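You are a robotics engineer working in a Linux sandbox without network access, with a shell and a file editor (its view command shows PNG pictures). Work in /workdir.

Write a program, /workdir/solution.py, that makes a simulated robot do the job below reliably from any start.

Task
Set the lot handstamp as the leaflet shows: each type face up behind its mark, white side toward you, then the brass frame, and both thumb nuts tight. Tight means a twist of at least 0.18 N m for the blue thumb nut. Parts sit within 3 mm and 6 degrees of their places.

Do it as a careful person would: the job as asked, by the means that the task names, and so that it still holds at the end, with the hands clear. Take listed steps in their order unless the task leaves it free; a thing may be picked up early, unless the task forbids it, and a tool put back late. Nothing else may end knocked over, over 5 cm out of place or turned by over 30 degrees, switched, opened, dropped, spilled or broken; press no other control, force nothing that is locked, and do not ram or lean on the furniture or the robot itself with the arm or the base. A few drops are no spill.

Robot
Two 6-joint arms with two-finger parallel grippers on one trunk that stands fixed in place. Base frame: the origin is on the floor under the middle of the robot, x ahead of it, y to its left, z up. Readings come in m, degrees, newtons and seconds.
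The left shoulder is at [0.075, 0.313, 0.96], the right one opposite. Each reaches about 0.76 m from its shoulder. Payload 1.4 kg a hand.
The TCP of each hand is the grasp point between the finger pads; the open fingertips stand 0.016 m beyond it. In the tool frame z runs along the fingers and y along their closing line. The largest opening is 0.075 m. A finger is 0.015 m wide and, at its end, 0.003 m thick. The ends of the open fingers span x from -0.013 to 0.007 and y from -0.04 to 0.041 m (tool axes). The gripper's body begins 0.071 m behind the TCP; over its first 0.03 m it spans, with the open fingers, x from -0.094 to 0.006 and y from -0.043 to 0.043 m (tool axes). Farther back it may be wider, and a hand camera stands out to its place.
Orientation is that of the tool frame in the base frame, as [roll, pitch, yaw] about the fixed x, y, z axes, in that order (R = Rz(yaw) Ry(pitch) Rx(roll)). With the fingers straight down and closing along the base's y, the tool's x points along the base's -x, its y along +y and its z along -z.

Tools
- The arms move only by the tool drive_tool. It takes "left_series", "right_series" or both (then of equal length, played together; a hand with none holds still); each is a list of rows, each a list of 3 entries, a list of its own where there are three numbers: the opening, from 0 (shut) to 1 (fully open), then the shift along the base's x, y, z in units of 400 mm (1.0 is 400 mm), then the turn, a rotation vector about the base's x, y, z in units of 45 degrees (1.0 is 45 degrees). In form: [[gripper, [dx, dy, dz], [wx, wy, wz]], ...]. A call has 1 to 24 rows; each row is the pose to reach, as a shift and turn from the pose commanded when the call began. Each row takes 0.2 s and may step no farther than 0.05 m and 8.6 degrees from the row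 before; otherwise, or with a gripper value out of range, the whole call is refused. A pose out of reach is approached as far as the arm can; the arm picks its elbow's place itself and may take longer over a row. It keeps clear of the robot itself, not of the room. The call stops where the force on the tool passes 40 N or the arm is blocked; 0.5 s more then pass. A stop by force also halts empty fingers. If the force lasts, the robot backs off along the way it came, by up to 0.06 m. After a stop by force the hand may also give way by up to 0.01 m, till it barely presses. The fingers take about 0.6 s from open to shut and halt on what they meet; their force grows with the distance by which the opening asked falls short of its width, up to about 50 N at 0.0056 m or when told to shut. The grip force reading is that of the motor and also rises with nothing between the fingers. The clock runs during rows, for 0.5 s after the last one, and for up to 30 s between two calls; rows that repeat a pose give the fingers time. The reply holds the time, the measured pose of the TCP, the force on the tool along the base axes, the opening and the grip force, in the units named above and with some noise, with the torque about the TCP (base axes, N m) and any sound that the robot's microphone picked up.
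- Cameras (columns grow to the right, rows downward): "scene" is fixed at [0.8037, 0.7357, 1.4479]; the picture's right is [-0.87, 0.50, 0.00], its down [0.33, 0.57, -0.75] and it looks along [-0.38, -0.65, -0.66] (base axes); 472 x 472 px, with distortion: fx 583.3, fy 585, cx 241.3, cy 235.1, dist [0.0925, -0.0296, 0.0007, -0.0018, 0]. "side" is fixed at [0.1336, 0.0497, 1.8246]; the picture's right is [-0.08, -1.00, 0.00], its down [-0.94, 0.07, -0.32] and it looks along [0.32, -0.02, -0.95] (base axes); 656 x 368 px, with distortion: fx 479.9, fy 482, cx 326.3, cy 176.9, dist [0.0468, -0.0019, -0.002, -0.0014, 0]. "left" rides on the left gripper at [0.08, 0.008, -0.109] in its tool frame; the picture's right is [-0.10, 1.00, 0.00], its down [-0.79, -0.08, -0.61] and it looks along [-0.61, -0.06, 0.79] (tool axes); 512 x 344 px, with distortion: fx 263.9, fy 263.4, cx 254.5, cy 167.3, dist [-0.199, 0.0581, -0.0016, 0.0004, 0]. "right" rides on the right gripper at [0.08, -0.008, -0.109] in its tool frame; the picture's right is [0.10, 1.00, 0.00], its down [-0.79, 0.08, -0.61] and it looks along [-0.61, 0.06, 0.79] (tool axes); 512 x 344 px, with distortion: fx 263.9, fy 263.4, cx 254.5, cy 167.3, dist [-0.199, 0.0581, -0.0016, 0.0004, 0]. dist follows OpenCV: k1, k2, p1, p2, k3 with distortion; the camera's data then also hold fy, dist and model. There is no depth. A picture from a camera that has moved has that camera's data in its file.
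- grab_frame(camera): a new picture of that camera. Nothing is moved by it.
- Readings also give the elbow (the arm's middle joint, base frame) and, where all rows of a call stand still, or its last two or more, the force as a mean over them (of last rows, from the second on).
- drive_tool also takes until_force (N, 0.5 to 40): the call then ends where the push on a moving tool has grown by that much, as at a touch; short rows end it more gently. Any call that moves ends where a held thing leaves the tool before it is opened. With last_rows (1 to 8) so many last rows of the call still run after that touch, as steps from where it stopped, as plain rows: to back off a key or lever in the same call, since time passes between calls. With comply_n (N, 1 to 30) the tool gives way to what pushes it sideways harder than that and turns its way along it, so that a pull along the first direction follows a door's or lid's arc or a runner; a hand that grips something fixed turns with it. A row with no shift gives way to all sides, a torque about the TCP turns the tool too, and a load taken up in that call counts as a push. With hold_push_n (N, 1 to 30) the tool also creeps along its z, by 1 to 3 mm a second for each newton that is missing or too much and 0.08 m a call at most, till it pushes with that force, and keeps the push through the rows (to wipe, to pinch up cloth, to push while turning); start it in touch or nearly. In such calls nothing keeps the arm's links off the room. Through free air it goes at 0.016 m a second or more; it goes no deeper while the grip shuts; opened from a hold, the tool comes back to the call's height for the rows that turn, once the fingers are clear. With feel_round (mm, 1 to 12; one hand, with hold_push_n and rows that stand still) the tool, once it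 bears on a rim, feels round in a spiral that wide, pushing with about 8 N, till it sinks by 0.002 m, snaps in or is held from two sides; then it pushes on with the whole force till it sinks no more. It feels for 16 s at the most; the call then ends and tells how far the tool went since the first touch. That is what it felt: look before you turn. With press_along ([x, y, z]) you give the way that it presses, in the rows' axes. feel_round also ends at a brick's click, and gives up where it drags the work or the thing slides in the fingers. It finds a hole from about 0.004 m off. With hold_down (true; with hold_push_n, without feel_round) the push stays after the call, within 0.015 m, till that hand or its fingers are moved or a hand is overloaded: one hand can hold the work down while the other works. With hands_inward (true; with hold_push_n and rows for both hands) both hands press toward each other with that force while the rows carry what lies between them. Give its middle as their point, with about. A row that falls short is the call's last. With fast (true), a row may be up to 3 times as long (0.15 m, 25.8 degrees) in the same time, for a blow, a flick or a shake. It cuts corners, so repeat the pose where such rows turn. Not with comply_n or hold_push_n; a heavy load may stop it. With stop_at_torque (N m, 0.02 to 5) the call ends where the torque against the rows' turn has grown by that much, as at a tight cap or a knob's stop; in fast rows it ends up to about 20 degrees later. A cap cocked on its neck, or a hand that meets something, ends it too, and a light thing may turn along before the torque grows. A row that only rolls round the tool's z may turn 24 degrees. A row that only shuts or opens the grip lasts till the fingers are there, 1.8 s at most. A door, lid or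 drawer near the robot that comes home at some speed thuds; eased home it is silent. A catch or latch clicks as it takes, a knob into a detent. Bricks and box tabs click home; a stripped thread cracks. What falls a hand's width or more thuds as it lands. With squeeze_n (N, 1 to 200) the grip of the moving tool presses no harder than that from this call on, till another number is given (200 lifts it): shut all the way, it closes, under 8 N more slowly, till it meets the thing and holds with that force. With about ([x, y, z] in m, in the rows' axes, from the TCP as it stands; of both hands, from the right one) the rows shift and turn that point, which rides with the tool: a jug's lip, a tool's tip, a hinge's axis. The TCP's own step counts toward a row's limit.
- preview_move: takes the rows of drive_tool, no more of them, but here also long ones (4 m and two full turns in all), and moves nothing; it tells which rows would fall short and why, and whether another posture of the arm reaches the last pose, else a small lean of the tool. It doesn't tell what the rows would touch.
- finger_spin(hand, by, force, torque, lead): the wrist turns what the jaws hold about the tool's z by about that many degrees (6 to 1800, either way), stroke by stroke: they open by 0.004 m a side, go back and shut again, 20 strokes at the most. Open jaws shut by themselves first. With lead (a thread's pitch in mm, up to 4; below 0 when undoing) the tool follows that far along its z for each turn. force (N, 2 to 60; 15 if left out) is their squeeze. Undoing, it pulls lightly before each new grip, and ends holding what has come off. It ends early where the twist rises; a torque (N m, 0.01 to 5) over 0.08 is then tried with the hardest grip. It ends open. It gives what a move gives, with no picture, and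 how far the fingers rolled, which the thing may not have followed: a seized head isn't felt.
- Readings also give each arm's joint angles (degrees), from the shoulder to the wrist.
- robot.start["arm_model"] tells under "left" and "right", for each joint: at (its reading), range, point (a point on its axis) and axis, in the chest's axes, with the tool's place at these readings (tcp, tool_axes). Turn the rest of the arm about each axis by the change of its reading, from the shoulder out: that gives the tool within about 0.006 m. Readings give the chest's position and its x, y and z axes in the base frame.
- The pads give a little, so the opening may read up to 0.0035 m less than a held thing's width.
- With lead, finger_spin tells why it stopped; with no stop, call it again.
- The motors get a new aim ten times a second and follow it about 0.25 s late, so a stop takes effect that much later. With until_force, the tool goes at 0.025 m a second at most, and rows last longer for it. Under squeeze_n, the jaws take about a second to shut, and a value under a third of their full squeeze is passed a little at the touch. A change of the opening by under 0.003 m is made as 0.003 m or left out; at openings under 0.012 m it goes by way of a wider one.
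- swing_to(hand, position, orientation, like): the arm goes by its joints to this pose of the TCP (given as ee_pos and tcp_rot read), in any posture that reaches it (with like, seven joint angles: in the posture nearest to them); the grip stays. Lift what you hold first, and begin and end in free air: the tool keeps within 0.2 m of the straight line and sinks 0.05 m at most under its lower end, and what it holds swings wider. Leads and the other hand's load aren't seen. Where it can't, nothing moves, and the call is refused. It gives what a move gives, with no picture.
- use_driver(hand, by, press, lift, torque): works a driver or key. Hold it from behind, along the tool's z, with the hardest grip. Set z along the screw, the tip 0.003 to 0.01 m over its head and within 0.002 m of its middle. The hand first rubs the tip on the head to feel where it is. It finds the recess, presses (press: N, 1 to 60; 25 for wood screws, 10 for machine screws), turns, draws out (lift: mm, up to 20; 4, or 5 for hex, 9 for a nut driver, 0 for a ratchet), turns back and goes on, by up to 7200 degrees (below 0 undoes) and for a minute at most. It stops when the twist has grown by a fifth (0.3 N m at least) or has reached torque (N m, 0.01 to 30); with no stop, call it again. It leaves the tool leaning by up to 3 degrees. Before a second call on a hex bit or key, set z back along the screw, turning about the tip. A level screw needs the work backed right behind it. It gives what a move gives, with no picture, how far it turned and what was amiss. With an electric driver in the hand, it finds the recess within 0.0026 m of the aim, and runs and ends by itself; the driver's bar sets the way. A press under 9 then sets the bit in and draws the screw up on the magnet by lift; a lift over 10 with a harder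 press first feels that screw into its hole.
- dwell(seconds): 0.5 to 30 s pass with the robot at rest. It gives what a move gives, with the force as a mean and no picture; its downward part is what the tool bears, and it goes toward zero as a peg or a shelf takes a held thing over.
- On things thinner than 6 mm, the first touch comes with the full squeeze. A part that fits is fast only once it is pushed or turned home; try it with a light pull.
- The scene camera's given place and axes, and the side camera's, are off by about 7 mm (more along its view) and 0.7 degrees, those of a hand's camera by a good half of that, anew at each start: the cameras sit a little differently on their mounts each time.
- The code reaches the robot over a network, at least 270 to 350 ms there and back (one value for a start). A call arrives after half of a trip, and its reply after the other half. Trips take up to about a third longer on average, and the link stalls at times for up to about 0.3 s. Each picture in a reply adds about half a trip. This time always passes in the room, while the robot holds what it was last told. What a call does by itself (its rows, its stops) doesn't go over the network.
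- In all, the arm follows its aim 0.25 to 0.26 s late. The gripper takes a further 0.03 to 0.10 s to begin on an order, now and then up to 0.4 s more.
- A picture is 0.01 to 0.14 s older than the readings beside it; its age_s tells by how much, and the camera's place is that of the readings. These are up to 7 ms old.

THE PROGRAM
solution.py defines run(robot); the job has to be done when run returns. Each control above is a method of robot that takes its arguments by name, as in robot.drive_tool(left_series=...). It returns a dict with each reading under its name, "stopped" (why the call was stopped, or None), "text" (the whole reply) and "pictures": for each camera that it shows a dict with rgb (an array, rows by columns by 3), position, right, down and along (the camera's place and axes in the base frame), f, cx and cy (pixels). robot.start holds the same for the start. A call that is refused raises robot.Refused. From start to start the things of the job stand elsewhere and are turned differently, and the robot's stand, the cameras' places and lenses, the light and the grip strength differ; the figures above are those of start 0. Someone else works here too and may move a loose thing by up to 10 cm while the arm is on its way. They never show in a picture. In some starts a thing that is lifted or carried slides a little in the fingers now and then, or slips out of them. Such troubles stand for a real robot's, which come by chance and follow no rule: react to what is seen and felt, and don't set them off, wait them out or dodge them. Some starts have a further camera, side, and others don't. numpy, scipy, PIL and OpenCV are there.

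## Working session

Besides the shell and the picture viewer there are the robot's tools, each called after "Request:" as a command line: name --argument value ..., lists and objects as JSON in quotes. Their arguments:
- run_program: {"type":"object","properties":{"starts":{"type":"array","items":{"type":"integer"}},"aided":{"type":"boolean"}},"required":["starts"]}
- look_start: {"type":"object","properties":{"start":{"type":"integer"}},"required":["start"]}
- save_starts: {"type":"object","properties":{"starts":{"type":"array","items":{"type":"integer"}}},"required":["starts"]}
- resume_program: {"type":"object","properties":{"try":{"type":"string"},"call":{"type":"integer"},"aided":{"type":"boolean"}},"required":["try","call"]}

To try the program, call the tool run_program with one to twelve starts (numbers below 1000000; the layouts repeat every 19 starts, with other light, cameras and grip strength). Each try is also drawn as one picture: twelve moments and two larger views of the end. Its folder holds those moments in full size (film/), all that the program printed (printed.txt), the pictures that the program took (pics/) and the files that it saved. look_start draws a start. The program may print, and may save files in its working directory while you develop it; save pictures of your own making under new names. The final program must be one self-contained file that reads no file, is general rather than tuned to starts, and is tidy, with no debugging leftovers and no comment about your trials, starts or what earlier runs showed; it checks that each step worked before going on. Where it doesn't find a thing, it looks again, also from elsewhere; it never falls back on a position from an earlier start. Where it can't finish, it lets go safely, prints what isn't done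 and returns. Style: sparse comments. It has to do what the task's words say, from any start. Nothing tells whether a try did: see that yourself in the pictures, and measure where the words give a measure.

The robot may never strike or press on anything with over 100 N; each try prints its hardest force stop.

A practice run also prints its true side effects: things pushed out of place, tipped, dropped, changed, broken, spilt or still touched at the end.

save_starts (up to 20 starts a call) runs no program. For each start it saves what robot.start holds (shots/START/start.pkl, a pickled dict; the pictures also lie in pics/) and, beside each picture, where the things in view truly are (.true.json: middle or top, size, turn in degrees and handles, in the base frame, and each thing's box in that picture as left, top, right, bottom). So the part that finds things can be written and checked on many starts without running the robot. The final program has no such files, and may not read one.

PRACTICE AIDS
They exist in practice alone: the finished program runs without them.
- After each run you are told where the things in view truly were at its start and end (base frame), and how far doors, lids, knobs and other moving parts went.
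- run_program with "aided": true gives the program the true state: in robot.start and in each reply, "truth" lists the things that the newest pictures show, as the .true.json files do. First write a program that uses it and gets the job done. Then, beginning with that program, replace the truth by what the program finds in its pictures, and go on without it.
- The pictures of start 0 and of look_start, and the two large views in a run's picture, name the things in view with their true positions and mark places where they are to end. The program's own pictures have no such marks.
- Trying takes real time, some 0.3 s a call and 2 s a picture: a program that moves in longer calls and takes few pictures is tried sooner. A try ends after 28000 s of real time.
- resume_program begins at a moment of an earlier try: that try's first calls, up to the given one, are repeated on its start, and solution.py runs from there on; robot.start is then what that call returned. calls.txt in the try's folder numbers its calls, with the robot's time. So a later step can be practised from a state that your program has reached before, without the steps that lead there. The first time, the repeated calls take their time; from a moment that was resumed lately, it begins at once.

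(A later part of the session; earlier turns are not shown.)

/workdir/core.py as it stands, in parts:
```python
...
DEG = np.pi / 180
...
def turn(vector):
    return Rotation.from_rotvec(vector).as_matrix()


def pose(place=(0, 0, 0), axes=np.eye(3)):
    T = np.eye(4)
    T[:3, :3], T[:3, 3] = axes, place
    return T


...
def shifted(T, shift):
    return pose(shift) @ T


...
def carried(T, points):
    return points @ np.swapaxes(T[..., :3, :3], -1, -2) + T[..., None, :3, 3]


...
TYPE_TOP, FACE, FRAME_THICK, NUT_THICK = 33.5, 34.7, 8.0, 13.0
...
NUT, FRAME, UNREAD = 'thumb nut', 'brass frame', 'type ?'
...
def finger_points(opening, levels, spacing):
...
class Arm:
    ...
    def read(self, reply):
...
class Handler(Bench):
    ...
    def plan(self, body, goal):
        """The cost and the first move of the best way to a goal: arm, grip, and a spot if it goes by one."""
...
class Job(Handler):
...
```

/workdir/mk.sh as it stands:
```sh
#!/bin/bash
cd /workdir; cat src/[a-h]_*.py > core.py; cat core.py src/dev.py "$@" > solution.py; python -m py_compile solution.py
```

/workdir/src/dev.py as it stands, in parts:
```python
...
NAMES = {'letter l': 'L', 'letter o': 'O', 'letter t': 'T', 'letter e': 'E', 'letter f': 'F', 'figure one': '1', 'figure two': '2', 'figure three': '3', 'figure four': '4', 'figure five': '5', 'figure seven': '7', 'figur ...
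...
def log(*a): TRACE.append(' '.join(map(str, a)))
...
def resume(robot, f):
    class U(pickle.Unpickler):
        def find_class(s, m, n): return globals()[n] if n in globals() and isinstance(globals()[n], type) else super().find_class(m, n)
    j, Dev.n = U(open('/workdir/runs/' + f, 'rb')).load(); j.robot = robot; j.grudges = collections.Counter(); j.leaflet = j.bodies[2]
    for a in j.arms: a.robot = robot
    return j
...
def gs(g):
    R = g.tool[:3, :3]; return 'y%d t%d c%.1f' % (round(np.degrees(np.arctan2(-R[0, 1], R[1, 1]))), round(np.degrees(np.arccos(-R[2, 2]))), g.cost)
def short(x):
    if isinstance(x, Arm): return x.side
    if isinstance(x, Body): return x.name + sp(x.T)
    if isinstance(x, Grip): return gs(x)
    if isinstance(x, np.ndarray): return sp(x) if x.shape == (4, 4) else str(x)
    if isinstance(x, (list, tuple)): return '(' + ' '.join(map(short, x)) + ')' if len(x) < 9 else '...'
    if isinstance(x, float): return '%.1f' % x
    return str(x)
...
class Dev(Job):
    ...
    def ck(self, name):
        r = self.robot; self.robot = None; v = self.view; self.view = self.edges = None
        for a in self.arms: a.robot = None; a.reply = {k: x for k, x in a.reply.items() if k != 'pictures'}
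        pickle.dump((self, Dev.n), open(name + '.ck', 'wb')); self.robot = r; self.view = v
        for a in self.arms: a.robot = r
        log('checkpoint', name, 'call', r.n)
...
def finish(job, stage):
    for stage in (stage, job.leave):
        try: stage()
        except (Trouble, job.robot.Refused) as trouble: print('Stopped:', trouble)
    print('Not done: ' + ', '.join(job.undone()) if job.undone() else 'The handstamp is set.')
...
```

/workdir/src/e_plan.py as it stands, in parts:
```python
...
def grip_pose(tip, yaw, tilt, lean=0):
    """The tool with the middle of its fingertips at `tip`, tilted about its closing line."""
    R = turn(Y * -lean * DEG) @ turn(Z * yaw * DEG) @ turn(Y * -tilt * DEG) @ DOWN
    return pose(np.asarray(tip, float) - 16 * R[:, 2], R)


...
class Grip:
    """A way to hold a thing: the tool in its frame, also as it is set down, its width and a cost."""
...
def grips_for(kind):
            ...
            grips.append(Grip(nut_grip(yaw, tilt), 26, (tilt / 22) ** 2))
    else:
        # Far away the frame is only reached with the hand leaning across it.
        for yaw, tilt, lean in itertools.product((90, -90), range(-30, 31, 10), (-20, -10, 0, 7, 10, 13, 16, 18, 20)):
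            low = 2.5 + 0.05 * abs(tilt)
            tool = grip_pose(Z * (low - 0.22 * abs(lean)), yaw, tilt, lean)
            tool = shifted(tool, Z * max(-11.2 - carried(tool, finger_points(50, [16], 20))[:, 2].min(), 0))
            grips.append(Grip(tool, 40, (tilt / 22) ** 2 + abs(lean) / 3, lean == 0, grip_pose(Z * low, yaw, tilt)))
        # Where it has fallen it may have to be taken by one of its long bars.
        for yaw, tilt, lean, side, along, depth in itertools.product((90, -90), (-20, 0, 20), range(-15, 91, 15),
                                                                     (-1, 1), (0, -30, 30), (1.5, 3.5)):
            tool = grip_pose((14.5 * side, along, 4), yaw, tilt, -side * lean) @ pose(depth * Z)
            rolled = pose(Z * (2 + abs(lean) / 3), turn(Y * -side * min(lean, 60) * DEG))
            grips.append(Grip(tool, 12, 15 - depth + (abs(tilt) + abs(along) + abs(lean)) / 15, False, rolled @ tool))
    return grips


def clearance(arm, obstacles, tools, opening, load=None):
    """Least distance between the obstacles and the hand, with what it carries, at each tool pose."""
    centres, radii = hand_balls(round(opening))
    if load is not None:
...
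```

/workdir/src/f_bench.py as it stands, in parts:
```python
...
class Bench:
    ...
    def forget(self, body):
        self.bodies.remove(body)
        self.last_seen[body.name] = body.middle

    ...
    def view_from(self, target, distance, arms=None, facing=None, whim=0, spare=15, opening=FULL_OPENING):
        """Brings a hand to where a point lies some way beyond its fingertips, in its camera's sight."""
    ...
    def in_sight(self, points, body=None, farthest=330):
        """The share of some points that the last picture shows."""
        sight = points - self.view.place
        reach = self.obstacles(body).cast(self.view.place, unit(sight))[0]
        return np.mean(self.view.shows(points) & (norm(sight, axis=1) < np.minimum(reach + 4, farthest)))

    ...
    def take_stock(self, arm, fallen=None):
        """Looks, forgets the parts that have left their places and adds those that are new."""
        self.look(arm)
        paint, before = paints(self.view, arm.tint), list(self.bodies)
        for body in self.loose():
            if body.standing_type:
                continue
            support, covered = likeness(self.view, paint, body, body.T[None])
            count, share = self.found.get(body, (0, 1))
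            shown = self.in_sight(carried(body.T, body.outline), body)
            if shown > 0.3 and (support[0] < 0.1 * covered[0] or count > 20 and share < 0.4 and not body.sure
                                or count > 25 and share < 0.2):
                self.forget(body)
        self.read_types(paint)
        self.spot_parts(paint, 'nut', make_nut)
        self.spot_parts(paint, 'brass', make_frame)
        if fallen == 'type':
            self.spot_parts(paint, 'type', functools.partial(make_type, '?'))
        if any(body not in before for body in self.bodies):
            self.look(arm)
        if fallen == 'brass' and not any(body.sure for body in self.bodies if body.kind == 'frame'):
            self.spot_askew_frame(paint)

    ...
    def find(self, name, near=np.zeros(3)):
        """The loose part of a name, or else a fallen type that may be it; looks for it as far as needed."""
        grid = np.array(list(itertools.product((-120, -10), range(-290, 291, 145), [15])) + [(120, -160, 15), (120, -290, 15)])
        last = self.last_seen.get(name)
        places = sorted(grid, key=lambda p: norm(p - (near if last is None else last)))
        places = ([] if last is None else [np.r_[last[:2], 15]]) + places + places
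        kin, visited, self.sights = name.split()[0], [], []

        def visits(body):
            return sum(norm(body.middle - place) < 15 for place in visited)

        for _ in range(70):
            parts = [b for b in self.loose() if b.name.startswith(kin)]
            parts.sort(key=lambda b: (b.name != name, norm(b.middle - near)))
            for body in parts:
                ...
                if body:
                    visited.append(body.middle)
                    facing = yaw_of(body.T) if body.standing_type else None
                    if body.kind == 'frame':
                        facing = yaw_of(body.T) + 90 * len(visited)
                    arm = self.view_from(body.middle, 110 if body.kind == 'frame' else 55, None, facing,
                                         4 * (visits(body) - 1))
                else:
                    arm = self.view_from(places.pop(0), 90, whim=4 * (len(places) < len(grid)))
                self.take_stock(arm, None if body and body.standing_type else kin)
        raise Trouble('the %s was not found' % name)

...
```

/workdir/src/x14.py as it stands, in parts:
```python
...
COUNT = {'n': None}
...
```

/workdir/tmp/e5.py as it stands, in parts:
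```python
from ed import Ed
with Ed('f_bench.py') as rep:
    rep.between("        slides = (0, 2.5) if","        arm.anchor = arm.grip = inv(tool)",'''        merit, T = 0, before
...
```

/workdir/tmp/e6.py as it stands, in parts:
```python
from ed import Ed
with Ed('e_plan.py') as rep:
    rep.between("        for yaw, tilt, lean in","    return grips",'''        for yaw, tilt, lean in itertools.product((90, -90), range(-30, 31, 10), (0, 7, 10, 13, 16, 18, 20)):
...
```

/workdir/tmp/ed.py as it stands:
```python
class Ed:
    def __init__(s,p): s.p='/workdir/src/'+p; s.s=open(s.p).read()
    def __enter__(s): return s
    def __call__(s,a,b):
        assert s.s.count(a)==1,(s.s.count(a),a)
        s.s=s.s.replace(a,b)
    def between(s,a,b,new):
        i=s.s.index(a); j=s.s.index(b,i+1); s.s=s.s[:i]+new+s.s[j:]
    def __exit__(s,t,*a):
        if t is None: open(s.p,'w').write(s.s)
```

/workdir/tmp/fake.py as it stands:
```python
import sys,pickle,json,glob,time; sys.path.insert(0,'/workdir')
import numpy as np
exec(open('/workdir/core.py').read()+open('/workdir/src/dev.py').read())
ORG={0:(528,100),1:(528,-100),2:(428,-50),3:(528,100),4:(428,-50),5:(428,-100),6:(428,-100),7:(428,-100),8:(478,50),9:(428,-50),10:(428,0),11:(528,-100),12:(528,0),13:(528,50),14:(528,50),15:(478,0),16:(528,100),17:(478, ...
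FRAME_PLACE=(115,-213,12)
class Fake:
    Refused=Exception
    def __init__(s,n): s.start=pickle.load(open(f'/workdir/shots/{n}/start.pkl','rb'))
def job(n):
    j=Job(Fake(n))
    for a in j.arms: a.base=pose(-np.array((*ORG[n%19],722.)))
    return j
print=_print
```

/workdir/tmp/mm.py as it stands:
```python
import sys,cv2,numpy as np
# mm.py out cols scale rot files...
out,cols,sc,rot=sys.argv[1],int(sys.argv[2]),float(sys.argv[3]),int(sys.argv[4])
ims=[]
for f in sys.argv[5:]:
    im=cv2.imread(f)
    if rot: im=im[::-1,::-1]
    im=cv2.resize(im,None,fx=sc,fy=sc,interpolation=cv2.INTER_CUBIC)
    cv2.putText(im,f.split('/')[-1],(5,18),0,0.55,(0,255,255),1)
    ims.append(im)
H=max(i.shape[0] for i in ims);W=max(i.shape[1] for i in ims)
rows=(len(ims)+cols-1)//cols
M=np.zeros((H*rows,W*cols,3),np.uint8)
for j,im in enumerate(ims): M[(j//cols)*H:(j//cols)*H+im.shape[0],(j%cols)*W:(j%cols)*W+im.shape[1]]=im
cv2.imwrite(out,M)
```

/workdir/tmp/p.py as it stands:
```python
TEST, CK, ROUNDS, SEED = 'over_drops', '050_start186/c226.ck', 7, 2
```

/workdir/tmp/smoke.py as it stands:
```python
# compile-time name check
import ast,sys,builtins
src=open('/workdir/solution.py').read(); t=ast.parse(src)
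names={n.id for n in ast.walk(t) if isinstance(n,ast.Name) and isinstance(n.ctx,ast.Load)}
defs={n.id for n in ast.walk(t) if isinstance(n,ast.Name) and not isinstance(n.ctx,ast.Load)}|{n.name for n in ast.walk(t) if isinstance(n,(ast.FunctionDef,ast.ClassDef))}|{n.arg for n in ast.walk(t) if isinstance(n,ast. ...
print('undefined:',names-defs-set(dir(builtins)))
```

```bash
cd /workdir && PYTHONPATH=tmp python - <<'E'
from ed import Ed
with Ed('e_plan.py') as rep:
    rep("        # Where it has fallen it may have to be taken by one of its long bars.\n","        # Where it has fallen it may have to be taken by one of its long bars, or by an end.\n")
    rep("""False, rolled @ tool))
    return grips""","""False, rolled @ tool))
        for yaw, tilt, end in itertools.product((0, 180), range(-20, 51, 10), (-83.9, 83.9)):
            tool = grip_pose((0, end, 1.5 + 0.09 * abs(tilt)), yaw, tilt)
            dipped = carried(tool, finger_points(0, range(17), 2))
            dipped = dipped[dipped[:, 2] < FRAME_THICK, 0]
            grips.append(Grip(shifted(tool, -X * (dipped.min() + dipped.max()) / 2), 53.1, 18 + abs(tilt) / 15, False))
    return grips""")
with Ed('f_bench.py') as rep:
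    rep("""        grid = np.array(list(itertools.product((-120, -10), range(-290, 291, 145), [15])) + [(120, -160, 15), (120, -290, 15)])
""","""        grid = [*itertools.product((-120, -10), range(-290, 291, 145)), (45, 60), (45, -60), (120, -160), (120, -290)]
""")
    rep("""        places = sorted(grid, key=lambda p: norm(p - (near if last is None else last)))
        places = ([] if last is None else [np.r_[last[:2], 15]]) + places + places
""","""        places = sorted(grid, key=lambda p: norm(p - (near if last is None else last)[:2]))
        places = ([] if last is None else [last[:2]]) + places + places
""")
    rep("self.view_from(places.pop(0), 90,","self.view_from(np.r_[places.pop(0), 15], 90,")
E
./mk.sh; cat > tmp/q1.py <<'E'
exec(open('tmp/fake.py').read())
for g in grips_for('frame')[-32:-16:2]:
    d=carried(g.tool,finger_points(0,np.arange(0,16.1,.25),1)); d=d[d[:,2]<8]; print(gs(g),d[:,0].min().round(1),d[:,0].max().round(1),d[:,2].min().round(1))
j=resume(Fake(15),'054_start186/c121.ck'); j.whim=0
f=[b for b in j.bodies if b.kind=='frame'][0]
for lay in (10,15,12,0,1,6):
    f.T=pose((48.6,2.8,6.2),turn(Y*17.5*DEG))
    for a in j.arms: a.base=pose(-np.array((*ORG[lay],722.)))
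    t=time.time(); print(lay,short(j.plan(f,pose(Z*25))),'%.1f'%(time.time()-t))
E
python tmp/q1.py
```

```text
y0 t20 c19.3 -11.5 12.1 1.1
y0 t10 c18.7 -10.2 10.2 1.3
y0 t0 c18.0 -8.8 9.0 1.5
y0 t10 c18.7 -7.7 8.1 1.4
y0 t20 c19.3 -7.5 7.5 1.2
y0 t30 c20.0 -7.5 7.2 1.2
y0 t40 c20.7 -6.5 6.5 1.2
y0 t50 c21.3 -6.3 6.5 1.4
10 (31.3 left y0 t50 c21.3 [-110.0 0.0 -12.0 | 0.0 0.0 0.0]) 0.9
15 (33.1 left y0 t50 c21.3 [-125.0 0.0 -12.0 | 0.0 0.0 10.0]) 0.7
12 (39.8 left y0 t50 c21.3 [-125.0 0.0 -12.0 | 0.0 0.0 10.0]) 0.7
0 (30.8 left y0 t50 c21.3 [-125.0 0.0 -12.0 | 0.0 0.0 -10.0]) 0.6
1 (30.6 right y0 t50 c21.3 [-125.0 0.0 -12.0 | 0.0 0.0 10.0]) 0.6
6 (30.2 left y0 t50 c21.3 [-110.0 0.0 -12.0 | 0.0 0.0 0.0]) 0.9
```

```bash
cd /workdir && sed -i 's/range(-20, 51, 10), (-83.9, 83.9)/range(10, 51, 10), (-83.9, 83.9)/' src/e_plan.py; head -2 runs/054_start186/calls.txt | cut -c1-150; tail -4 runs/054_start186/calls.txt | cut -c1-150; wc -l runs/054_start186/calls.txt; sed -i 's/j.leaflet = j.bodies\[2\]/j.leaflet = j.bodies[2]; j.sights = []/; s/self.view = self.edges = None$/self.view = self.edges = None; self.sights = []/' src/dev.py; grep -n "sights" src/dev.py | cut -c1-60
```

```text
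1 2.4 s drive_tool
2 5.8 s drive_tool
346 659.3 s drive_tool
347 659.6 s grab_frame
348 661.5 s swing_to
349 666.6 s drive_tool
349 runs/054_start186/calls.txt
27:    j, Dev.n = U(open('/workdir/runs/' + f, 'rb')).load()
81:        r = self.robot; self.robot = None; v = self.view;
```

```bash
cd /workdir && echo "TEST, CK, ROUNDS, SEED = 'over_drops', '054_start186/c121.ck', 7, 3" > tmp/p.py && ./mk.sh src/x14.py tmp/p.py && python tmp/smoke.py | tail -3
```

```text
undefined: set()
```

Request:
resume_program --try "054_start186" --call 347 --aided true

```text
start 186: the program ran to its end; ended at 1520 s after 412 calls; force stops 0; side effects: none; picture: runs/055_start186/film.png
truly, at the start (base frame, m): figure nine type middle [0.433, 0.305, 0.74], turned -90.0 degrees; figure two type middle [0.433, 0.217, 0.74], turned -90.0 degrees; letter l type middle [0.433, 0.173, 0.74], turned -90.0 degrees; figure three type middle [0.495, 0.261, 0.74], turned -90.0 degrees; figure seven type middle [0.495, 0.217, 0.74], turned -90.0 degrees; figure four type middle [0.495, 0.173, 0.74], turned -90.0 degrees; letter t type middle [0.433, -0.261, 0.74], turned -90.0 degrees; letter o type middle [0.433, -0.305, 0.74], turned -90.0 degrees; brass clamp frame middle [0.593, -0.213, 0.738], turned -90.0 degrees; blue thumb nut middle [0.503, -0.195, 0.728], turned -90.0 degrees; blue thumb nut middle [0.503, -0.265, 0.728], turned -90.0 degrees; packing carton front flap middle [0.52, 0.465, 0.87], turned to 6.0 degrees (shut -90.0, open 60.0); packing carton left flap middle [0.58, 0.55, 0.866], turned to 7.0 degrees (shut -90.0, open 60.0); packing carton right flap middle [0.58, 0.38, 0.866], turned to 5.0 degrees (shut -90.0, open 60.0); packing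 carton middle [0.58, 0.465, 0.773], turned -90.0 degrees; packing carton back flap middle [0.639, 0.465, 0.87], turned to 4.0 degrees (shut -90.0, open 60.0)
truly, at the end (base frame, m): figure nine type middle [0.478, 0.035, 0.756], turned -90.0 degrees; figure two type middle [0.478, 0.021, 0.756], turned -90.0 degrees; letter l type middle [0.478, -0.049, 0.756], turned -90.0 degrees; figure three type middle [0.478, 0.049, 0.756], turned -90.0 degrees; figure seven type middle [0.478, 0.007, 0.756], turned -90.0 degrees; figure four type middle [0.478, -0.007, 0.756], turned -90.0 degrees; letter t type middle [0.478, -0.021, 0.756], turned -90.0 degrees; letter o type middle [0.478, -0.035, 0.756], turned -90.0 degrees; brass clamp frame middle [0.477, 0.0, 0.752], turned -90.0 degrees; blue thumb nut middle [0.503, -0.195, 0.728], turned -90.0 degrees; blue thumb nut middle [0.503, -0.265, 0.728], turned -90.0 degrees; packing carton front flap middle [0.52, 0.465, 0.87], turned to 6.0 degrees (shut -90.0, open 60.0); packing carton left flap middle [0.58, 0.55, 0.866], turned to 7.0 degrees (shut -90.0, open 60.0); letter e type middle [0.433, 0.261, 0.74], turned -90.0 degrees; packing carton right flap middle [0.58, 0.38, 0.866], turned to 5.0 degrees (shut -90.0, open 60.0); figure five type middle [0.495, 0.305, 0.74], turned -90.0 degrees
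truly, parts that move: packing carton front flap turns from -90 (shut) to 60 (open) degrees: 6 at the start, 6 to 6 on the way, 6 at the end; packing carton left flap turns from -90 (shut) to 60 (open) degrees: 7 at the start, 7 to 7 on the way, 7 at the end; packing carton right flap turns from -90 (shut) to 60 (open) degrees: 5 at the start, 5 to 5 on the way, 5 at the end; packing carton back flap turns from -90 (shut) to 60 (open) degrees: 4 at the start, 4 to 4 on the way, 4 at the end
round 0 took 32 s
  lies [-46.   5.  11.] y0 t160
Trouble: no room for the fingers at the brass frame
round 1 took 54 s
  lies [-52.  -4.  10.] y1 t4
Trouble: no room for the fingers at the brass frame
round 2 took 77 s
  lies [47.  4. 11.] y0 t161
Trouble: the brass frame is not where it was
Trouble: the brass frame is not where it was
Trouble: the brass frame is not where it was
Trouble: the brass frame is not where it was
Trouble: the brass frame is not where it was
round 3 took 356 s
  lies [-53.  -5.  10.] y1 t16
round 4 took 27 s
  lies [ 0.  3. 51.] y0 t2
round 5 took 23 s
  lies [ 6.  1. 51.] y3 t29
Trouble: no room for the fingers at the brass frame
round 6 took 66 s
  lies [ 1.  6. 52.] y0 t3
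Not done: a tight thumb nut, a tight thumb nut
```

```bash
cd /workdir && grep  "askew\|>>\|pick\|put \|frame:" runs/055_start186/trace.txt | sed 's/\[[^]]*|[^]]*\] \(block\|frame\|[0-9A-Z]:\)/ \1/' | grep -v held | cut -c1-140 | sed -n '1,4p;9,22p;28,62p'
```

```text
   askew brass frame[-0.5 -0.6 51.6 | 0.1 -0.8 -4.2] TRUE [ 0. -1. 55.] y-4 t1
  pick left brass frame[-0.8 -0.1 51.6 | 0.2 -1.4 -4.3] y-90 t10 c0.2
    k123 l t684 0.84  block:86/33 frame:83/167  
    k124 l t686 0.81  block:76/32 2:72/24 9:87/24 3:94/21 7:46/24 O:56/30 T:75/17 4:60/24 frame:90/150  
>> Trouble: no room for the fingers at the brass frame
  pick left brass frame[-45.3 5.1 7.1 | 0.0 -21.2 0.1] y-90 t15 c14.5
    k132 l t734 0.79  block:82/314 2:88/56 9:81/70 3:75/83 7:80/51 O:75/46 T:69/27 4:75/43 frame:60/192  
    k133 l t736 0.76  block:73/312 2:74/91 9:74/88 3:84/114 L:79/5 7:70/70 O:67/53 T:87/40 4:83/58 frame:76/164  
    k134 l t742 0.77  block:76/295 2:81/92 9:83/101 3:86/111 L:100/5 7:87/77 O:66/50 T:90/48 4:81/70 frame:80/97  
  put left [-110.0 0.0 -12.0 | 0.0 0.0 0.0]
    k137 l t755 0.87  block:88/309 frame:85/130  
  pick left brass frame[-109.9 -1.6 -12.0 | 0.1 0.0 0.0] y-90 t10 c0.2
    k138 l t758 0.86  block:85/314 frame:92/137  
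    k139 l t760 0.87  block:83/275 frame:80/165  
    k140 l t763 0.85  block:80/253 frame:72/186  
   askew brass frame[-52.5 -4.2 5.7 | -2.6 -1.7 1.2] TRUE [-52.  -4.  10.] y1 t4
  pick right brass frame[-52.7 -3.6 5.7 | -2.9 -2.3 0.9] y90 t7 c2.3
    k146 r t809 0.86  block:93/312 2:71/15 9:100/1 L:100/67 7:100/29 O:88/72 T:82/43 4:86/51 frame:85/119  
    k150 l t839 0.71  block:55/217 2:76/89 9:93/100 3:92/114 7:90/71 T:100/12 4:86/53 frame:69/234  
  put left [-125.0 -40.0 -12.0 | 0.0 0.0 0.0]
    k153 l t852 0.86  block:83/226 frame:89/212  
  pick left brass frame[-124.7 -39.3 -12.0 | 0.1 -0.0 0.1] y-90 t10 c0.2
    k154 l t854 0.87  block:85/214 frame:89/133  
    k155 l t856 0.89  block:80/231 frame:88/159  
    k156 l t862 0.83  block:86/205 frame:72/185  
   askew brass frame[22.7 90.1 56.1 | 9.9 55.0 19.6] TRUE [47.  4. 11.] y0 t161
   askew brass frame[45.1 4.4 8.4 | 0.3 19.8 0.6] TRUE [47.  4. 11.] y0 t161
   askew TRUE [47.  4. 11.] y0 t161
   askew TRUE [47.  4. 11.] y0 t161
   askew TRUE [47.  4. 11.] y0 t161
   askew TRUE [47.  4. 11.] y0 t161
   askew TRUE [47.  4. 11.] y0 t161
   askew TRUE [47.  4. 11.] y0 t161
   askew TRUE [47.  4. 11.] y0 t161
   askew brass frame[45.3 4.0 7.8 | 0.1 18.8 0.4] TRUE [47.  4. 11.] y0 t161
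  pick left brass frame[44.7 4.7 7.8 | 0.3 19.8 0.5] y0 t50 c21.3
>> Trouble: the brass frame is not where it was
   askew TRUE [47.  4. 11.] y0 t161
   askew TRUE [47.  4. 11.] y0 t161
   askew TRUE [47.  4. 11.] y0 t161
   askew brass frame[44.9 3.7 8.7 | 0.4 19.5 0.9] TRUE [47.  4. 11.] y0 t161
  pick right brass frame[44.6 5.5 8.7 | 0.5 20.0 0.5] y0 t50 c21.3
>> Trouble: the brass frame is not where it was
   askew brass frame[46.4 5.5 7.4 | 0.4 18.7 0.6] TRUE [47.  4. 11.] y0 t161
  pick right brass frame[44.9 3.2 7.4 | -0.1 19.2 0.1] y0 t50 c21.3
>> Trouble: the brass frame is not where it was
   askew brass frame[18.8 14.6 38.5 | -4.8 56.7 -15.2] TRUE [47.  4. 11.] y0 t161
   askew brass frame[45.5 3.6 7.7 | 0.0 20.2 0.4] TRUE [47.  4. 11.] y0 t161
   askew TRUE [47.  4. 11.] y0 t161
   askew TRUE [47.  4. 11.] y0 t161
   askew brass frame[45.6 3.6 7.8 | 0.1 20.0 0.4] TRUE [47.  4. 11.] y0 t161
  pick left brass frame[45.0 2.6 7.8 | -0.1 18.4 0.1] y0 t50 c21.3
>> Trouble: the brass frame is not where it was
```

```bash
cd /workdir && grep -A4 "pick.*y0 t50" runs/055_start186/trace.txt | sed 's/\[[^]]*|[^]]*\] \(block\|frame\|[0-9A-Z]:\)/ \1/' | cut -c1-200; k=$(grep -A1 "pick.*y0 t50" runs/055_start186/trace.txt | grep -o "^    k[0-9]*" | tr -d ' ' | head -2); python tmp/mm.py tmp/v.png 2 0.75 0 $(for x in $k; do echo runs/055_start186/$x.jpg; done)
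```

```text
  pick left brass frame[44.7 4.7 7.8 | 0.3 19.8 0.5] y0 t50 c21.3
    k171 l t956 0.73  block:77/302 9:81/90 3:92/125  
   stock -brass frame[43.8 3.2 7.7 | 0.2 19.8 0.8]
>> Trouble: the brass frame is not where it was
  clear_hand
--
  pick right brass frame[44.6 5.5 8.7 | 0.5 20.0 0.5] y0 t50 c21.3
    k177 r t995 0.72  block:78/212 L:86/125 O:85/102 T:77/81  
   stock -brass frame[42.6 3.6 8.7 | 0.5 18.4 1.0]
>> Trouble: the brass frame is not where it was
  clear_hand
--
  pick right brass frame[44.9 3.2 7.4 | -0.1 19.2 0.1] y0 t50 c21.3
    k180 r t1011 0.79  block:71/220 L:87/122 O:78/101  
   stock -brass frame[44.3 3.6 7.4 | 0.0 18.9 0.3]
>> Trouble: the brass frame is not where it was
  clear_hand
--
  pick left brass frame[45.0 2.6 7.8 | -0.1 18.4 0.1] y0 t50 c21.3
    k187 l t1066 0.72  block:77/268 9:81/96 3:83/127  
   stock -brass frame[43.6 3.3 7.7 | -0.1 19.2 0.4]
>> Trouble: the brass frame is not where it was
  clear_hand
--
  pick left brass frame[45.2 4.2 7.3 | 0.1 19.6 0.3] y0 t50 c21.3
    k195 l t1126 0.83  block:71/239 9:76/88 3:91/112  
   stock -brass frame[44.4 3.5 7.3 | 0.1 19.3 0.7]
>> Trouble: the brass frame is not where it was
  clear_hand
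--
  pick left brass frame[45.0 3.0 7.3 | -0.2 18.9 0.1] y0 t50 c21.3
    k205 l t1194 0.81  block:81/281 L:83/118 O:77/124 T:75/90 4:73/78  
     settle 2 [1.9 -0.5 5.4 | -0.3 -0.5 -0.0] F[1.1, -1.3, 0.1] M[-0.03, 0.0, 0.0] o62.6 f0
    k206 l t1200 0.87  block:88/294 L:77/113 O:81/130 T:72/91 4:82/81 frame:64/21  
     send 2 [44.6 -81.1 24.9 | -0.2 -30.8 -0.2] F[-0.1, -0.6, 0.1] M[0.08, 0.02, 0.02] o52.8 f57
```

View /workdir/tmp/v.png

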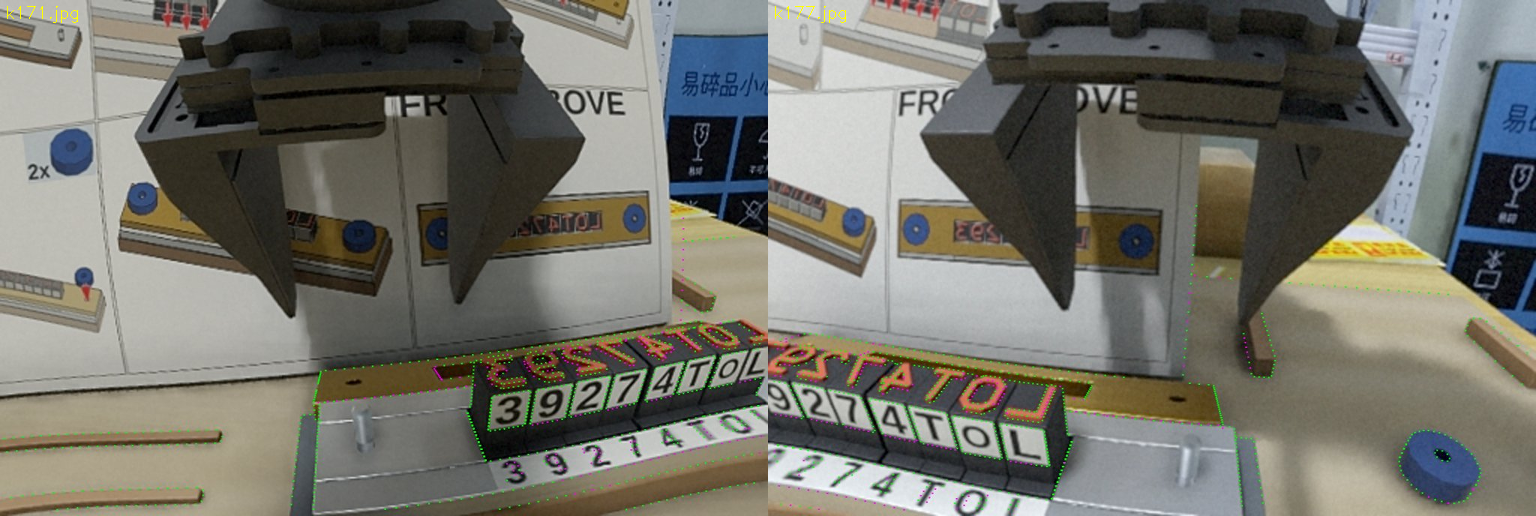

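```bash
cd /workdir && PYTHONPATH=tmp python - <<'E'
from ed import Ed
with Ed('f_bench.py') as rep:
    rep("""            shown = self.in_sight(carried(body.T, body.outline), body)
            if shown > 0.3 and (support[0] < 0.1 * covered[0] or count > 20 and share < 0.4 and not body.sure
                                or count > 25 and share < 0.2):
                self.forget(body)
""","""            discoloured = support[0] < 0.1 * covered[0] and (count < 40 or share < 0.55)
            misfit = count > 25 and share < 0.2 or count > 20 and share < 0.4 and not body.sure
            if (discoloured or misfit) and self.in_sight(carried(body.T, body.outline), body) > 0.3:
                self.forget(body)
""")
E
cat > src/x15.py <<'E'
# ---- whole job with drops
_pick = Dev.pick; DRNG = np.random.default_rng(int(time.time())); DROPPED = collections.Counter()
def pick(self, arm, body, grip):
    if DROPPED[body.name] < 1 + (body.kind == 'nut') and body.name != UNREAD and DRNG.random() < CHANCE[body.kind]:
        COUNT['n'] = int(DRNG.integers(2, 17)); DROPPED[body.name] += 1
    _pick(self, arm, body, grip)
Dev.pick = pick
_release = Job.release
def release(arm, extra): COUNT['n'] = None; _release(arm, extra)
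Dev.release = staticmethod(release)
_work = Dev.work
def work(self, *a): COUNT['n'] = None; _work(self, *a)
Dev.work = work
_spot = Job.spot_parts
def spot(self, paint, material, make):
    before = list(self.bodies); _spot(self, paint, material, make)
    new = [b for b in self.bodies if b not in before]
    things = self.robot.last.get('truth') or []; things = things.get('things', []) if isinstance(things, dict) else things
    if material == 'type' or new:
        log('   spot', material, *map(short, new), 'TRUE', *['%s%s y%.0f t%s' % (NAMES.get(t['name'][:-5], t['name'][-3:]), np.array(t['centre']) * 1000 - self.org, t['yaw'] + 90, t.get('tilt')) for t in things if t.get('tilt', 0) > 8 and t['name'].split()[-1] in ('type', 'nut')])
Dev.spot_parts = spot
def main(robot):
    job = Dev(robot); finish(job, job.do)
E
echo "CHANCE = dict(type=0.5, nut=0.7, frame=0)" > tmp/p.py && ./mk.sh src/x14.py src/x15.py tmp/p.py && python tmp/smoke.py | tail -3
```

```text
undefined: {'CK', 'SEED', 'ROUNDS', 'TEST'}
```

Request:
run_program --starts '[200,205,202,213]' --aided true

```text
start 200: the program ran to its end; ended at 1712 s after 852 calls; force stops 0; side effects: none; picture: runs/056_start200/film.png
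truly, at the start (base frame, m): figure nine type middle [0.383, 0.305, 0.74], turned -90.0 degrees; figure two type middle [0.383, 0.217, 0.74], turned -90.0 degrees; letter l type middle [0.383, 0.173, 0.74], turned -90.0 degrees; figure three type middle [0.445, 0.261, 0.74], turned -90.0 degrees; figure seven type middle [0.445, 0.217, 0.74], turned -90.0 degrees; figure four type middle [0.445, 0.173, 0.74], turned -90.0 degrees; letter t type middle [0.383, -0.261, 0.74], turned -90.0 degrees; letter o type middle [0.383, -0.305, 0.74], turned -90.0 degrees; brass clamp frame middle [0.543, -0.213, 0.738], turned -90.0 degrees; blue thumb nut middle [0.448, -0.176, 0.728], turned 29.0 degrees; blue thumb nut middle [0.453, -0.265, 0.728], turned -90.0 degrees; letter f type middle [0.383, -0.173, 0.74], turned -90.0 degrees; figure one type middle [0.383, -0.217, 0.74], turned -90.0 degrees; handstamp block middle [0.428, 0.0, 0.744], turned -90.0 degrees; stamp leaflet middle [0.56, 0.118, 0.867], turned -90.0 degrees; letter e type middle [0.383, 0.261, 0.74], turned -90.0 degrees
truly, at the end (base frame, m): figure nine type middle [0.428, 0.036, 0.756], turned -90.0 degrees; figure two type middle [0.428, 0.022, 0.756], turned -90.0 degrees; letter l type middle [0.427, -0.049, 0.756], turned -90.0 degrees; figure three type middle [0.428, 0.05, 0.756], turned -90.0 degrees; figure seven type middle [0.428, 0.009, 0.756], turned -90.0 degrees; figure four type middle [0.427, -0.007, 0.756], turned -90.0 degrees; letter t type middle [0.427, -0.021, 0.756], turned -90.0 degrees; letter o type middle [0.427, -0.035, 0.756], turned -90.0 degrees; brass clamp frame middle [0.427, 0.002, 0.752], turned -91.0 degrees; blue thumb nut middle [0.427, -0.093, 0.762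], turned 145.0 degrees; blue thumb nut middle [0.429, 0.095, 0.762], turned -161.0 degrees; packing carton front flap middle [0.47, 0.465, 0.87], turned to 6.0 degrees (shut -90.0, open 60.0); packing carton left flap middle [0.53, 0.55, 0.866], turned to 7.0 degrees (shut -90.0, open 60.0); packing carton right flap middle [0.53, 0.38, 0.866], turned to 5.0 degrees (shut -90.0, open 60.0); letter e type middle [0.383, 0.262, 0.74], turned -90.0 degrees; figure five type middle [0.445, 0.305, 0.74], turned -90.0 degrees
truly, parts that move: packing carton right flap turns from -90 (shut) to 60 (open) degrees: 5 at the start, 5 to 5 on the way, 5 at the end; packing carton front flap turns from -90 (shut) to 60 (open) degrees: 6 at the start, 6 to 6 on the way, 6 at the end; packing carton left flap turns from -90 (shut) to 60 (open) degrees: 7 at the start, 7 to 7 on the way, 7 at the end
Trouble: dropped
Trouble: dropped
Trouble: dropped
The handstamp is set.

start 205: the program ran to its end; ended at 602 s after 270 calls; force stops 0; side effects: none; picture: runs/056_start205/film.png
truly, at the start (base frame, m): figure nine type middle [0.433, 0.305, 0.74], turned -90.0 degrees; figure two type middle [0.433, 0.217, 0.74], turned -90.0 degrees; letter l type middle [0.433, 0.173, 0.74], turned -90.0 degrees; figure three type middle [0.495, 0.261, 0.74], turned -90.0 degrees; figure seven type middle [0.495, 0.217, 0.74], turned -90.0 degrees; figure four type middle [0.495, 0.173, 0.74], turned -90.0 degrees; letter t type middle [0.433, -0.261, 0.74], turned -90.0 degrees; letter o type middle [0.433, -0.305, 0.74], turned -90.0 degrees; brass clamp frame middle [0.593, -0.213, 0.738], turned -90.0 degrees; blue thumb nut middle [0.503, -0.195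, 0.728], turned -90.0 degrees; blue thumb nut middle [0.503, -0.265, 0.728], turned -90.0 degrees; packing carton front flap middle [0.52, 0.465, 0.87], turned to 6.0 degrees (shut -90.0, open 60.0); packing carton right flap middle [0.58, 0.38, 0.866], turned to 5.0 degrees (shut -90.0, open 60.0); letter e type middle [0.433, 0.261, 0.74], turned -90.0 degrees; packing carton left flap middle [0.58, 0.55, 0.866], turned to 7.0 degrees (shut -90.0, open 60.0); figure five type middle [0.495, 0.305, 0.74], turned -90.0 degrees
truly, at the end (base frame, m): figure nine type middle [0.478, 0.036, 0.756], turned -90.0 degrees; figure two type middle [0.478, 0.022, 0.756], turned -90.0 degrees; letter l type middle [0.433, 0.173, 0.74], turned -90.0 degrees; figure three type middle [0.478, 0.05, 0.756], turned -90.0 degrees; figure seven type middle [0.478, 0.008, 0.756], turned -90.0 degrees; figure four type middle [0.479, -0.005, 0.756], turned -90.0 degrees; letter t type middle [0.517, -0.218, 0.732], turned -65.0 degrees; letter o type middle [0.433, -0.305, 0.74], turned -90.0 degrees; brass clamp frame middle [0.593, -0.213, 0.738], turned -90.0 degrees; blue thumb nut middle [0.503, -0.195, 0.728], turned -90.0 degrees; blue thumb nut middle [0.503, -0.265, 0.728], turned -90.0 degrees; packing carton front flap middle [0.52, 0.465, 0.87], turned to 6.0 degrees (shut -90.0, open 60.0); packing carton left flap middle [0.58, 0.55, 0.866], turned to 7.0 degrees (shut -90.0, open 60.0); packing carton right flap middle [0.58, 0.38, 0.866], turned to 5.0 degrees (shut -90.0, open 60.0); letter e type middle [0.433, 0.261, 0.74], turned -90.0 degrees; figure five type middle [0.495, 0.305, 0.74], turned -90.0 degrees
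truly, parts that move: packing carton front flap turns from -90 (shut) to 60 (open) degrees: 6 at the start, 6 to 6 on the way, 6 at the end; packing carton right flap turns from -90 (shut) to 60 (open) degrees: 5 at the start, 5 to 5 on the way, 5 at the end; packing carton left flap turns from -90 (shut) to 60 (open) degrees: 7 at the start, 7 to 7 on the way, 7 at the end
Trouble: dropped
Trouble: no room for the fingers at the type ?
Trouble: dropped
Trouble: no way to take the type T
Trouble: no way to take the type T
Trouble: no way to take the type T
Trouble: no way to take the type T
Trouble: no way to take the type T
Trouble: no way to take the type T
Trouble: no way to take the type T
Stopped: no way to take the type T
Not done: type T, type O, type L, brass frame, a tight thumb nut, a tight thumb nut

start 202: the program ran to its end; ended at 3683 s after 1490 calls; force stops 0; side effects: none; picture: runs/056_start202/film.png
truly, at the start (base frame, m): figure nine type middle [0.483, 0.305, 0.74], turned -90.0 degrees; figure two type middle [0.483, 0.217, 0.74], turned -90.0 degrees; letter l type middle [0.483, 0.173, 0.74], turned -90.0 degrees; figure three type middle [0.545, 0.261, 0.74], turned -90.0 degrees; figure seven type middle [0.545, 0.217, 0.74], turned -90.0 degrees; figure four type middle [0.545, 0.173, 0.74], turned -90.0 degrees; letter t type middle [0.483, -0.261, 0.74], turned -90.0 degrees; letter o type middle [0.483, -0.305, 0.74], turned -90.0 degrees; brass clamp frame middle [0.643, -0.213, 0.738], turned -90.0 degrees; blue thumb nut middle [0.553, -0.195, 0.728], turned -90.0 degrees; blue thumb nut middle [0.553, -0.265, 0.728], turned -90.0 degrees; packing carton front flap middle [0.57, 0.465, 0.87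], turned to 6.0 degrees (shut -90.0, open 60.0); letter e type middle [0.483, 0.261, 0.74], turned -90.0 degrees; packing carton left flap middle [0.63, 0.55, 0.866], turned to 7.0 degrees (shut -90.0, open 60.0); packing carton right flap middle [0.63, 0.38, 0.866], turned to 5.0 degrees (shut -90.0, open 60.0); figure five type middle [0.545, 0.305, 0.74], turned -90.0 degrees
truly, at the end (base frame, m): figure nine type middle [0.528, 0.033, 0.756], turned -90.0 degrees; figure two type middle [0.528, 0.019, 0.756], turned -90.0 degrees; letter l type middle [0.528, -0.05, 0.756], turned -90.0 degrees; figure three type middle [0.528, 0.047, 0.756], turned -90.0 degrees; figure seven type middle [0.528, 0.005, 0.756], turned -90.0 degrees; figure four type middle [0.528, -0.009, 0.756], turned -90.0 degrees; letter t type middle [0.528, -0.023, 0.756], turned -90.0 degrees; letter o type middle [0.528, -0.036, 0.756], turned -90.0 degrees; brass clamp frame middle [0.527, -0.001, 0.752], turned 90.0 degrees; blue thumb nut middle [0.528, -0.094, 0.762], turned 51.0 degrees; blue thumb nut middle [0.529, 0.094, 0.762], turned 164.0 degrees; packing carton front flap middle [0.57, 0.465, 0.87], turned to 6.0 degrees (shut -90.0, open 60.0); letter e type middle [0.483, 0.261, 0.74], turned -90.0 degrees; figure one type middle [0.483, -0.217, 0.74], turned -90.0 degrees; packing carton left flap middle [0.63, 0.55, 0.866], turned to 7.0 degrees (shut -90.0, open 60.0); figure five type middle [0.545, 0.305, 0.74], turned -90.0 degrees
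truly, parts that move: packing carton front flap turns from -90 (shut) to 60 (open) degrees: 6 at the start, 6 to 6 on the way, 6 at the end; packing carton left flap turns from -90 (shut) to 60 (open) degrees: 7 at the start, 7 to 7 on the way, 7 at the end; packing carton right flap turns from -90 (shut) to 60 (open) degrees: 5 at the start, 5 to 5 on the way, 5 at the end
Trouble: dropped
Trouble: dropped
Trouble: the type 9 is not where it was
Trouble: dropped
Trouble: dropped
Trouble: no way to take the type 7
Trouble: the type 7 was not found
Trouble: the type 7 was not found
Trouble: the type ? is not where it was
Trouble: dropped
Trouble: the type ? is not where it was
Trouble: no room for the fingers at the type ?
Trouble: dropped
Trouble: the brass frame would not go on
Trouble: the brass frame would not go on
Trouble: dropped
The handstamp is set.

start 213: the program ran to its end; ended at 1155 s after 456 calls; force stops 0; side effects: none; picture: runs/056_start213/film.png
truly, at the start (base frame, m): figure nine type middle [0.383, 0.255, 0.74], turned -90.0 degrees; figure two type middle [0.383, 0.167, 0.74], turned -90.0 degrees; letter l type middle [0.383, 0.123, 0.74], turned -90.0 degrees; figure three type middle [0.445, 0.211, 0.74], turned -90.0 degrees; figure seven type middle [0.445, 0.167, 0.74], turned -90.0 degrees; figure four type middle [0.451, 0.103, 0.74], turned 6.0 degrees; letter t type middle [0.383, -0.311, 0.74], turned -90.0 degrees; letter o type middle [0.383, -0.355, 0.74], turned -90.0 degrees; brass clamp frame middle [0.543, -0.263, 0.738], turned -90.0 degrees; blue thumb nut middle [0.453, -0.245, 0.728], turned -90.0 degrees; blue thumb nut middle [0.472, -0.317, 0.728], turned 123.0 degrees; letter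 e type middle [0.383, 0.211, 0.74], turned -90.0 degrees; stamp leaflet middle [0.56, 0.068, 0.867], turned -90.0 degrees; figure five type middle [0.445, 0.255, 0.74], turned -90.0 degrees; handstamp block middle [0.428, -0.05, 0.744], turned -90.0 degrees; packing carton right flap middle [0.53, 0.33, 0.866], turned to 5.0 degrees (shut -90.0, open 60.0)
truly, at the end (base frame, m): figure nine type middle [0.383, 0.255, 0.74], turned -90.0 degrees; figure two type middle [0.383, 0.167, 0.74], turned -90.0 degrees; letter l type middle [0.383, 0.123, 0.74], turned -90.0 degrees; figure three type middle [0.447, 0.126, 0.733], turned -113.0 degrees; figure seven type middle [0.445, 0.167, 0.74], turned -90.0 degrees; figure four type middle [0.451, 0.103, 0.74], turned 6.0 degrees; letter t type middle [0.383, -0.311, 0.74], turned -90.0 degrees; letter o type middle [0.383, -0.355, 0.74], turned -90.0 degrees; brass clamp frame middle [0.543, -0.263, 0.738], turned -90.0 degrees; blue thumb nut middle [0.453, -0.245, 0.728], turned -90.0 degrees; blue thumb nut middle [0.472, -0.317, 0.728], turned 123.0 degrees; packing carton front flap middle [0.47, 0.415, 0.87], turned to 6.0 degrees (shut -90.0, open 60.0); packing carton left flap middle [0.53, 0.5, 0.866], turned to 7.0 degrees (shut -90.0, open 60.0); figure one type middle [0.383, -0.267, 0.74], turned -90.0 degrees; packing carton right flap middle [0.53, 0.33, 0.866], turned to 5.0 degrees (shut -90.0, open 60.0); dispatch card middle [0.43, 0.65, 0.71], turned -87.0 degrees
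truly, parts that move: packing carton right flap turns from -90 (shut) to 60 (open) degrees: 5 at the start, 5 to 5 on the way, 5 at the end; packing carton front flap turns from -90 (shut) to 60 (open) degrees: 6 at the start, 6 to 6 on the way, 6 at the end; packing carton left flap turns from -90 (shut) to 60 (open) degrees: 7 at the start, 7 to 7 on the way, 7 at the end; packing carton back flap turns from -90 (shut) to 60 (open) degrees: 4 at the start, 4 to 4 on the way, 4 at the end
Trouble: dropped
Trouble: the type 3 was not found
Trouble: no way to take the type 3
Trouble: the type 3 was not found
Trouble: no way to take the type 3
Trouble: the type 3 was not found
Trouble: the type 3 was not found
Trouble: the type 3 was not found
Stopped: the type 3 was not found
Not done: type 3, type 9, type 2, type 7, type 4, type T, type O, type L, brass frame, a tight thumb nut, a tight thumb nut
```

```bash
cd /workdir; for r in 205 213; do echo == $r; awk '/DROP/{f=1} f' runs/056_start$r/trace.txt | grep "DROP\|>>\|pick\|put \|spot.*TRUE .\|stock" | cut -c1-150 | awk '{k=$0; if(k!=p) print; p=k}' | head -42; done
```

```text
== 205
   DROP type 4 [-80.2 173.3 57.6 | -0.7 0.6 -0.1]
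>> Trouble: dropped
   spot type type ?[-1.3 219.4 6.3 | 73.8 -63.3 -60.9] TRUE 4[-20. 217.  10.] y-90 t81
   stock +type ?[-1.6 219.4 6.1 | 74.8 -62.3 -61.2]
   spot type type ?[52.1 250.6 13.2 | 69.9 79.2 -58.2] TRUE 4[-20. 217.  10.] y-90 t81
   stock +type ?[52.1 250.3 13.2 | 70.3 77.8 -58.6]
  pick left type ?[-2.7 219.1 5.9 | 68.1 -57.2 -65.3] y90 t30 c2.9
   stock -type ?[52.1 250.3 13.2 | 70.3 77.8 -58.6]
>> Trouble: no room for the fingers at the type ?
  pick left type ?[-2.9 219.7 6.2 | 68.9 -58.2 -67.1] y90 t35 c4.4
  put left [-56.0 40.0 0.0 | 0.0 0.0 120.0]
   stock +type 4[-55.2 43.2 -0.0 | 0.0 -0.2 119.4]!
  pick left type 4[-55.2 43.2 -0.0 | 0.0 -0.2 119.4] y-90 t20 c2.7
  pick right type T[-45.1 -261.5 0.0 | -0.0 0.0 -1.5] y90 t30 c3.8
   DROP type T [-7.2 -164.1 61.8 | -0.3 2.0 0.5]
>> Trouble: dropped
   spot type type ?[54.1 -209.5 13.2 | 25.0 -98.6 20.2] TRUE T[  39. -218.   10.] y25 t100
   stock +type ?[54.0 -209.6 13.1 | 25.3 -99.5 19.4]
   spot type TRUE T[  39. -218.   10.] y25 t100
>> Trouble: no way to take the type T
   spot type TRUE T[  39. -218.   10.] y25 t100
>> Trouble: no way to take the type T
   spot type TRUE T[  39. -218.   10.] y25 t100
>> Trouble: no way to take the type T
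   spot type TRUE T[  39. -218.   10.] y25 t100
>> Trouble: no way to take the type T
   spot type TRUE T[  39. -218.   10.] y25 t100
>> Trouble: no way to take the type T
   spot type TRUE T[  39. -218.   10.] y25 t100
>> Trouble: no way to take the type T
   spot type TRUE T[  39. -218.   10.] y25 t100
>> Trouble: no way to take the type T
>> Stopped: no way to take the type T
>> Not done: type T, type O, type L, brass frame, a tight thumb nut, a tight thumb nut
== 213
   DROP type 3 [4.7 138.9 57.5 | 0.9 -0.2 -13.1]
>> Trouble: dropped
   spot type TRUE 3[ 19. 176.  11.] y-23 t90
   stock +type F[-18.5 168.8 -0.0 | -0.0 -0.0 -89.1]
   stock -type F[-18.5 168.8 -0.0 | -0.0 -0.0 -89.1]
   spot type TRUE 3[ 19. 176.  11.] y-23 t90
>> Trouble: the type 3 was not found
   spot type type ?[-13.6 120.0 25.2 | 5.0 99.4 -2.7] TRUE 3[ 19. 176.  11.] y-23 t90
   stock +type ?[-13.6 120.0 25.2 | 5.0 99.4 -2.7]
   spot type TRUE 3[ 19. 176.  11.] y-23 t90
   stock -type ?[-13.6 120.0 25.2 | 5.0 99.4 -2.7]
   spot type TRUE 3[ 19. 176.  11.] y-23 t90
   spot type type ?[-43.9 112.9 25.5 | -128.7 -15.4 -110.4] TRUE 3[ 19. 176.  11.] y-23 t90
   stock +type ?[-43.0 113.4 25.7 | -128.8 -14.5 -110.8]
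   spot type type ?[39.7 158.0 7.2 | -85.5 -17.9 22.0] TRUE 3[ 19. 176.  11.] y-23 t90
   stock -type ?[-43.0 113.4 25.7 | -128.8 -14.5 -110.8] +type ?[39.4 158.0 7.2 | -85.1 -18.4 21.2]
   spot type TRUE 3[ 19. 176.  11.] y-23 t90
   stock -type ?[39.6 157.8 8.4 | -82.8 -22.6 23.9]
   spot type TRUE 3[ 19. 176.  11.] y-23 t90
   spot type type ?[16.4 173.0 13.6 | -26.9 96.5 24.0] TRUE 3[ 19. 176.  11.] y-23 t90
   stock +type ?[16.6 173.0 13.7 | -26.6 96.8 24.3]!
>> Trouble: no way to take the type 3
   spot type TRUE 3[ 19. 176.  11.] y-23 t90
   stock -type ?[16.4 173.5 12.8 | -25.8 95.4 27.5]
   spot type TRUE 3[ 19. 176.  11.] y-23 t90
>> Trouble: the type 3 was not found
   spot type type ?[14.4 169.6 6.8 | 56.9 87.3 88.5] TRUE 3[ 19. 176.  11.] y-23 t90
   stock +type ?[14.6 169.6 6.8 | 58.1 86.8 89.4]
   spot type TRUE 3[ 19. 176.  11.] y-23 t90
>> Trouble: no way to take the type 3
   spot type TRUE 3[ 19. 176.  11.] y-23 t90
   spot type type ?[-44.1 116.4 25.6 | -131.1 -7.3 -115.1] TRUE 3[ 19. 176.  11.] y-23 t90
   stock +type ?[-43.9 117.0 25.7 | -128.8 -4.8 -116.3]
   spot type TRUE 3[ 19. 176.  11.] y-23 t90
   stock -type ?[11.1 167.6 6.7 | 56.2 88.8 85.2] -type ?[-43.9 117.0 25.7 | -128.8 -4.8 -116.3]
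   spot type TRUE 3[ 19. 176.  11.] y-23 t90
>> Trouble: the type 3 was not found
   spot type TRUE 3[ 19. 176.  11.] y-23 t90
   spot type type ?[11.9 178.0 13.2 | -126.0 -20.2 -105.8] TRUE 3[ 19. 176.  11.] y-23 t90
   stock +type ?[11.5 178.8 13.2 | -126.2 -15.0 -105.3]
   spot type TRUE 3[ 19. 176.  11.] y-23 t90
   stock -type ?[11.5 178.8 13.2 | -126.2 -15.0 -105.3]
```

```bash
cd /workdir && f() { grep -B1 "spot type" runs/056_start$1/trace.txt | grep -o "^    k[0-9]*" | tr -d ' ' | sed -n "$2" | sed "s|^|runs/056_start$1/|; s|$|.jpg|"; }; python tmp/mm.py tmp/v.png 3 0.55 0 $(f 205 '4p;5p;6p') $(f 213 '1p;2p;3p;12p;30p;31p')
```

```text
(no output)
```

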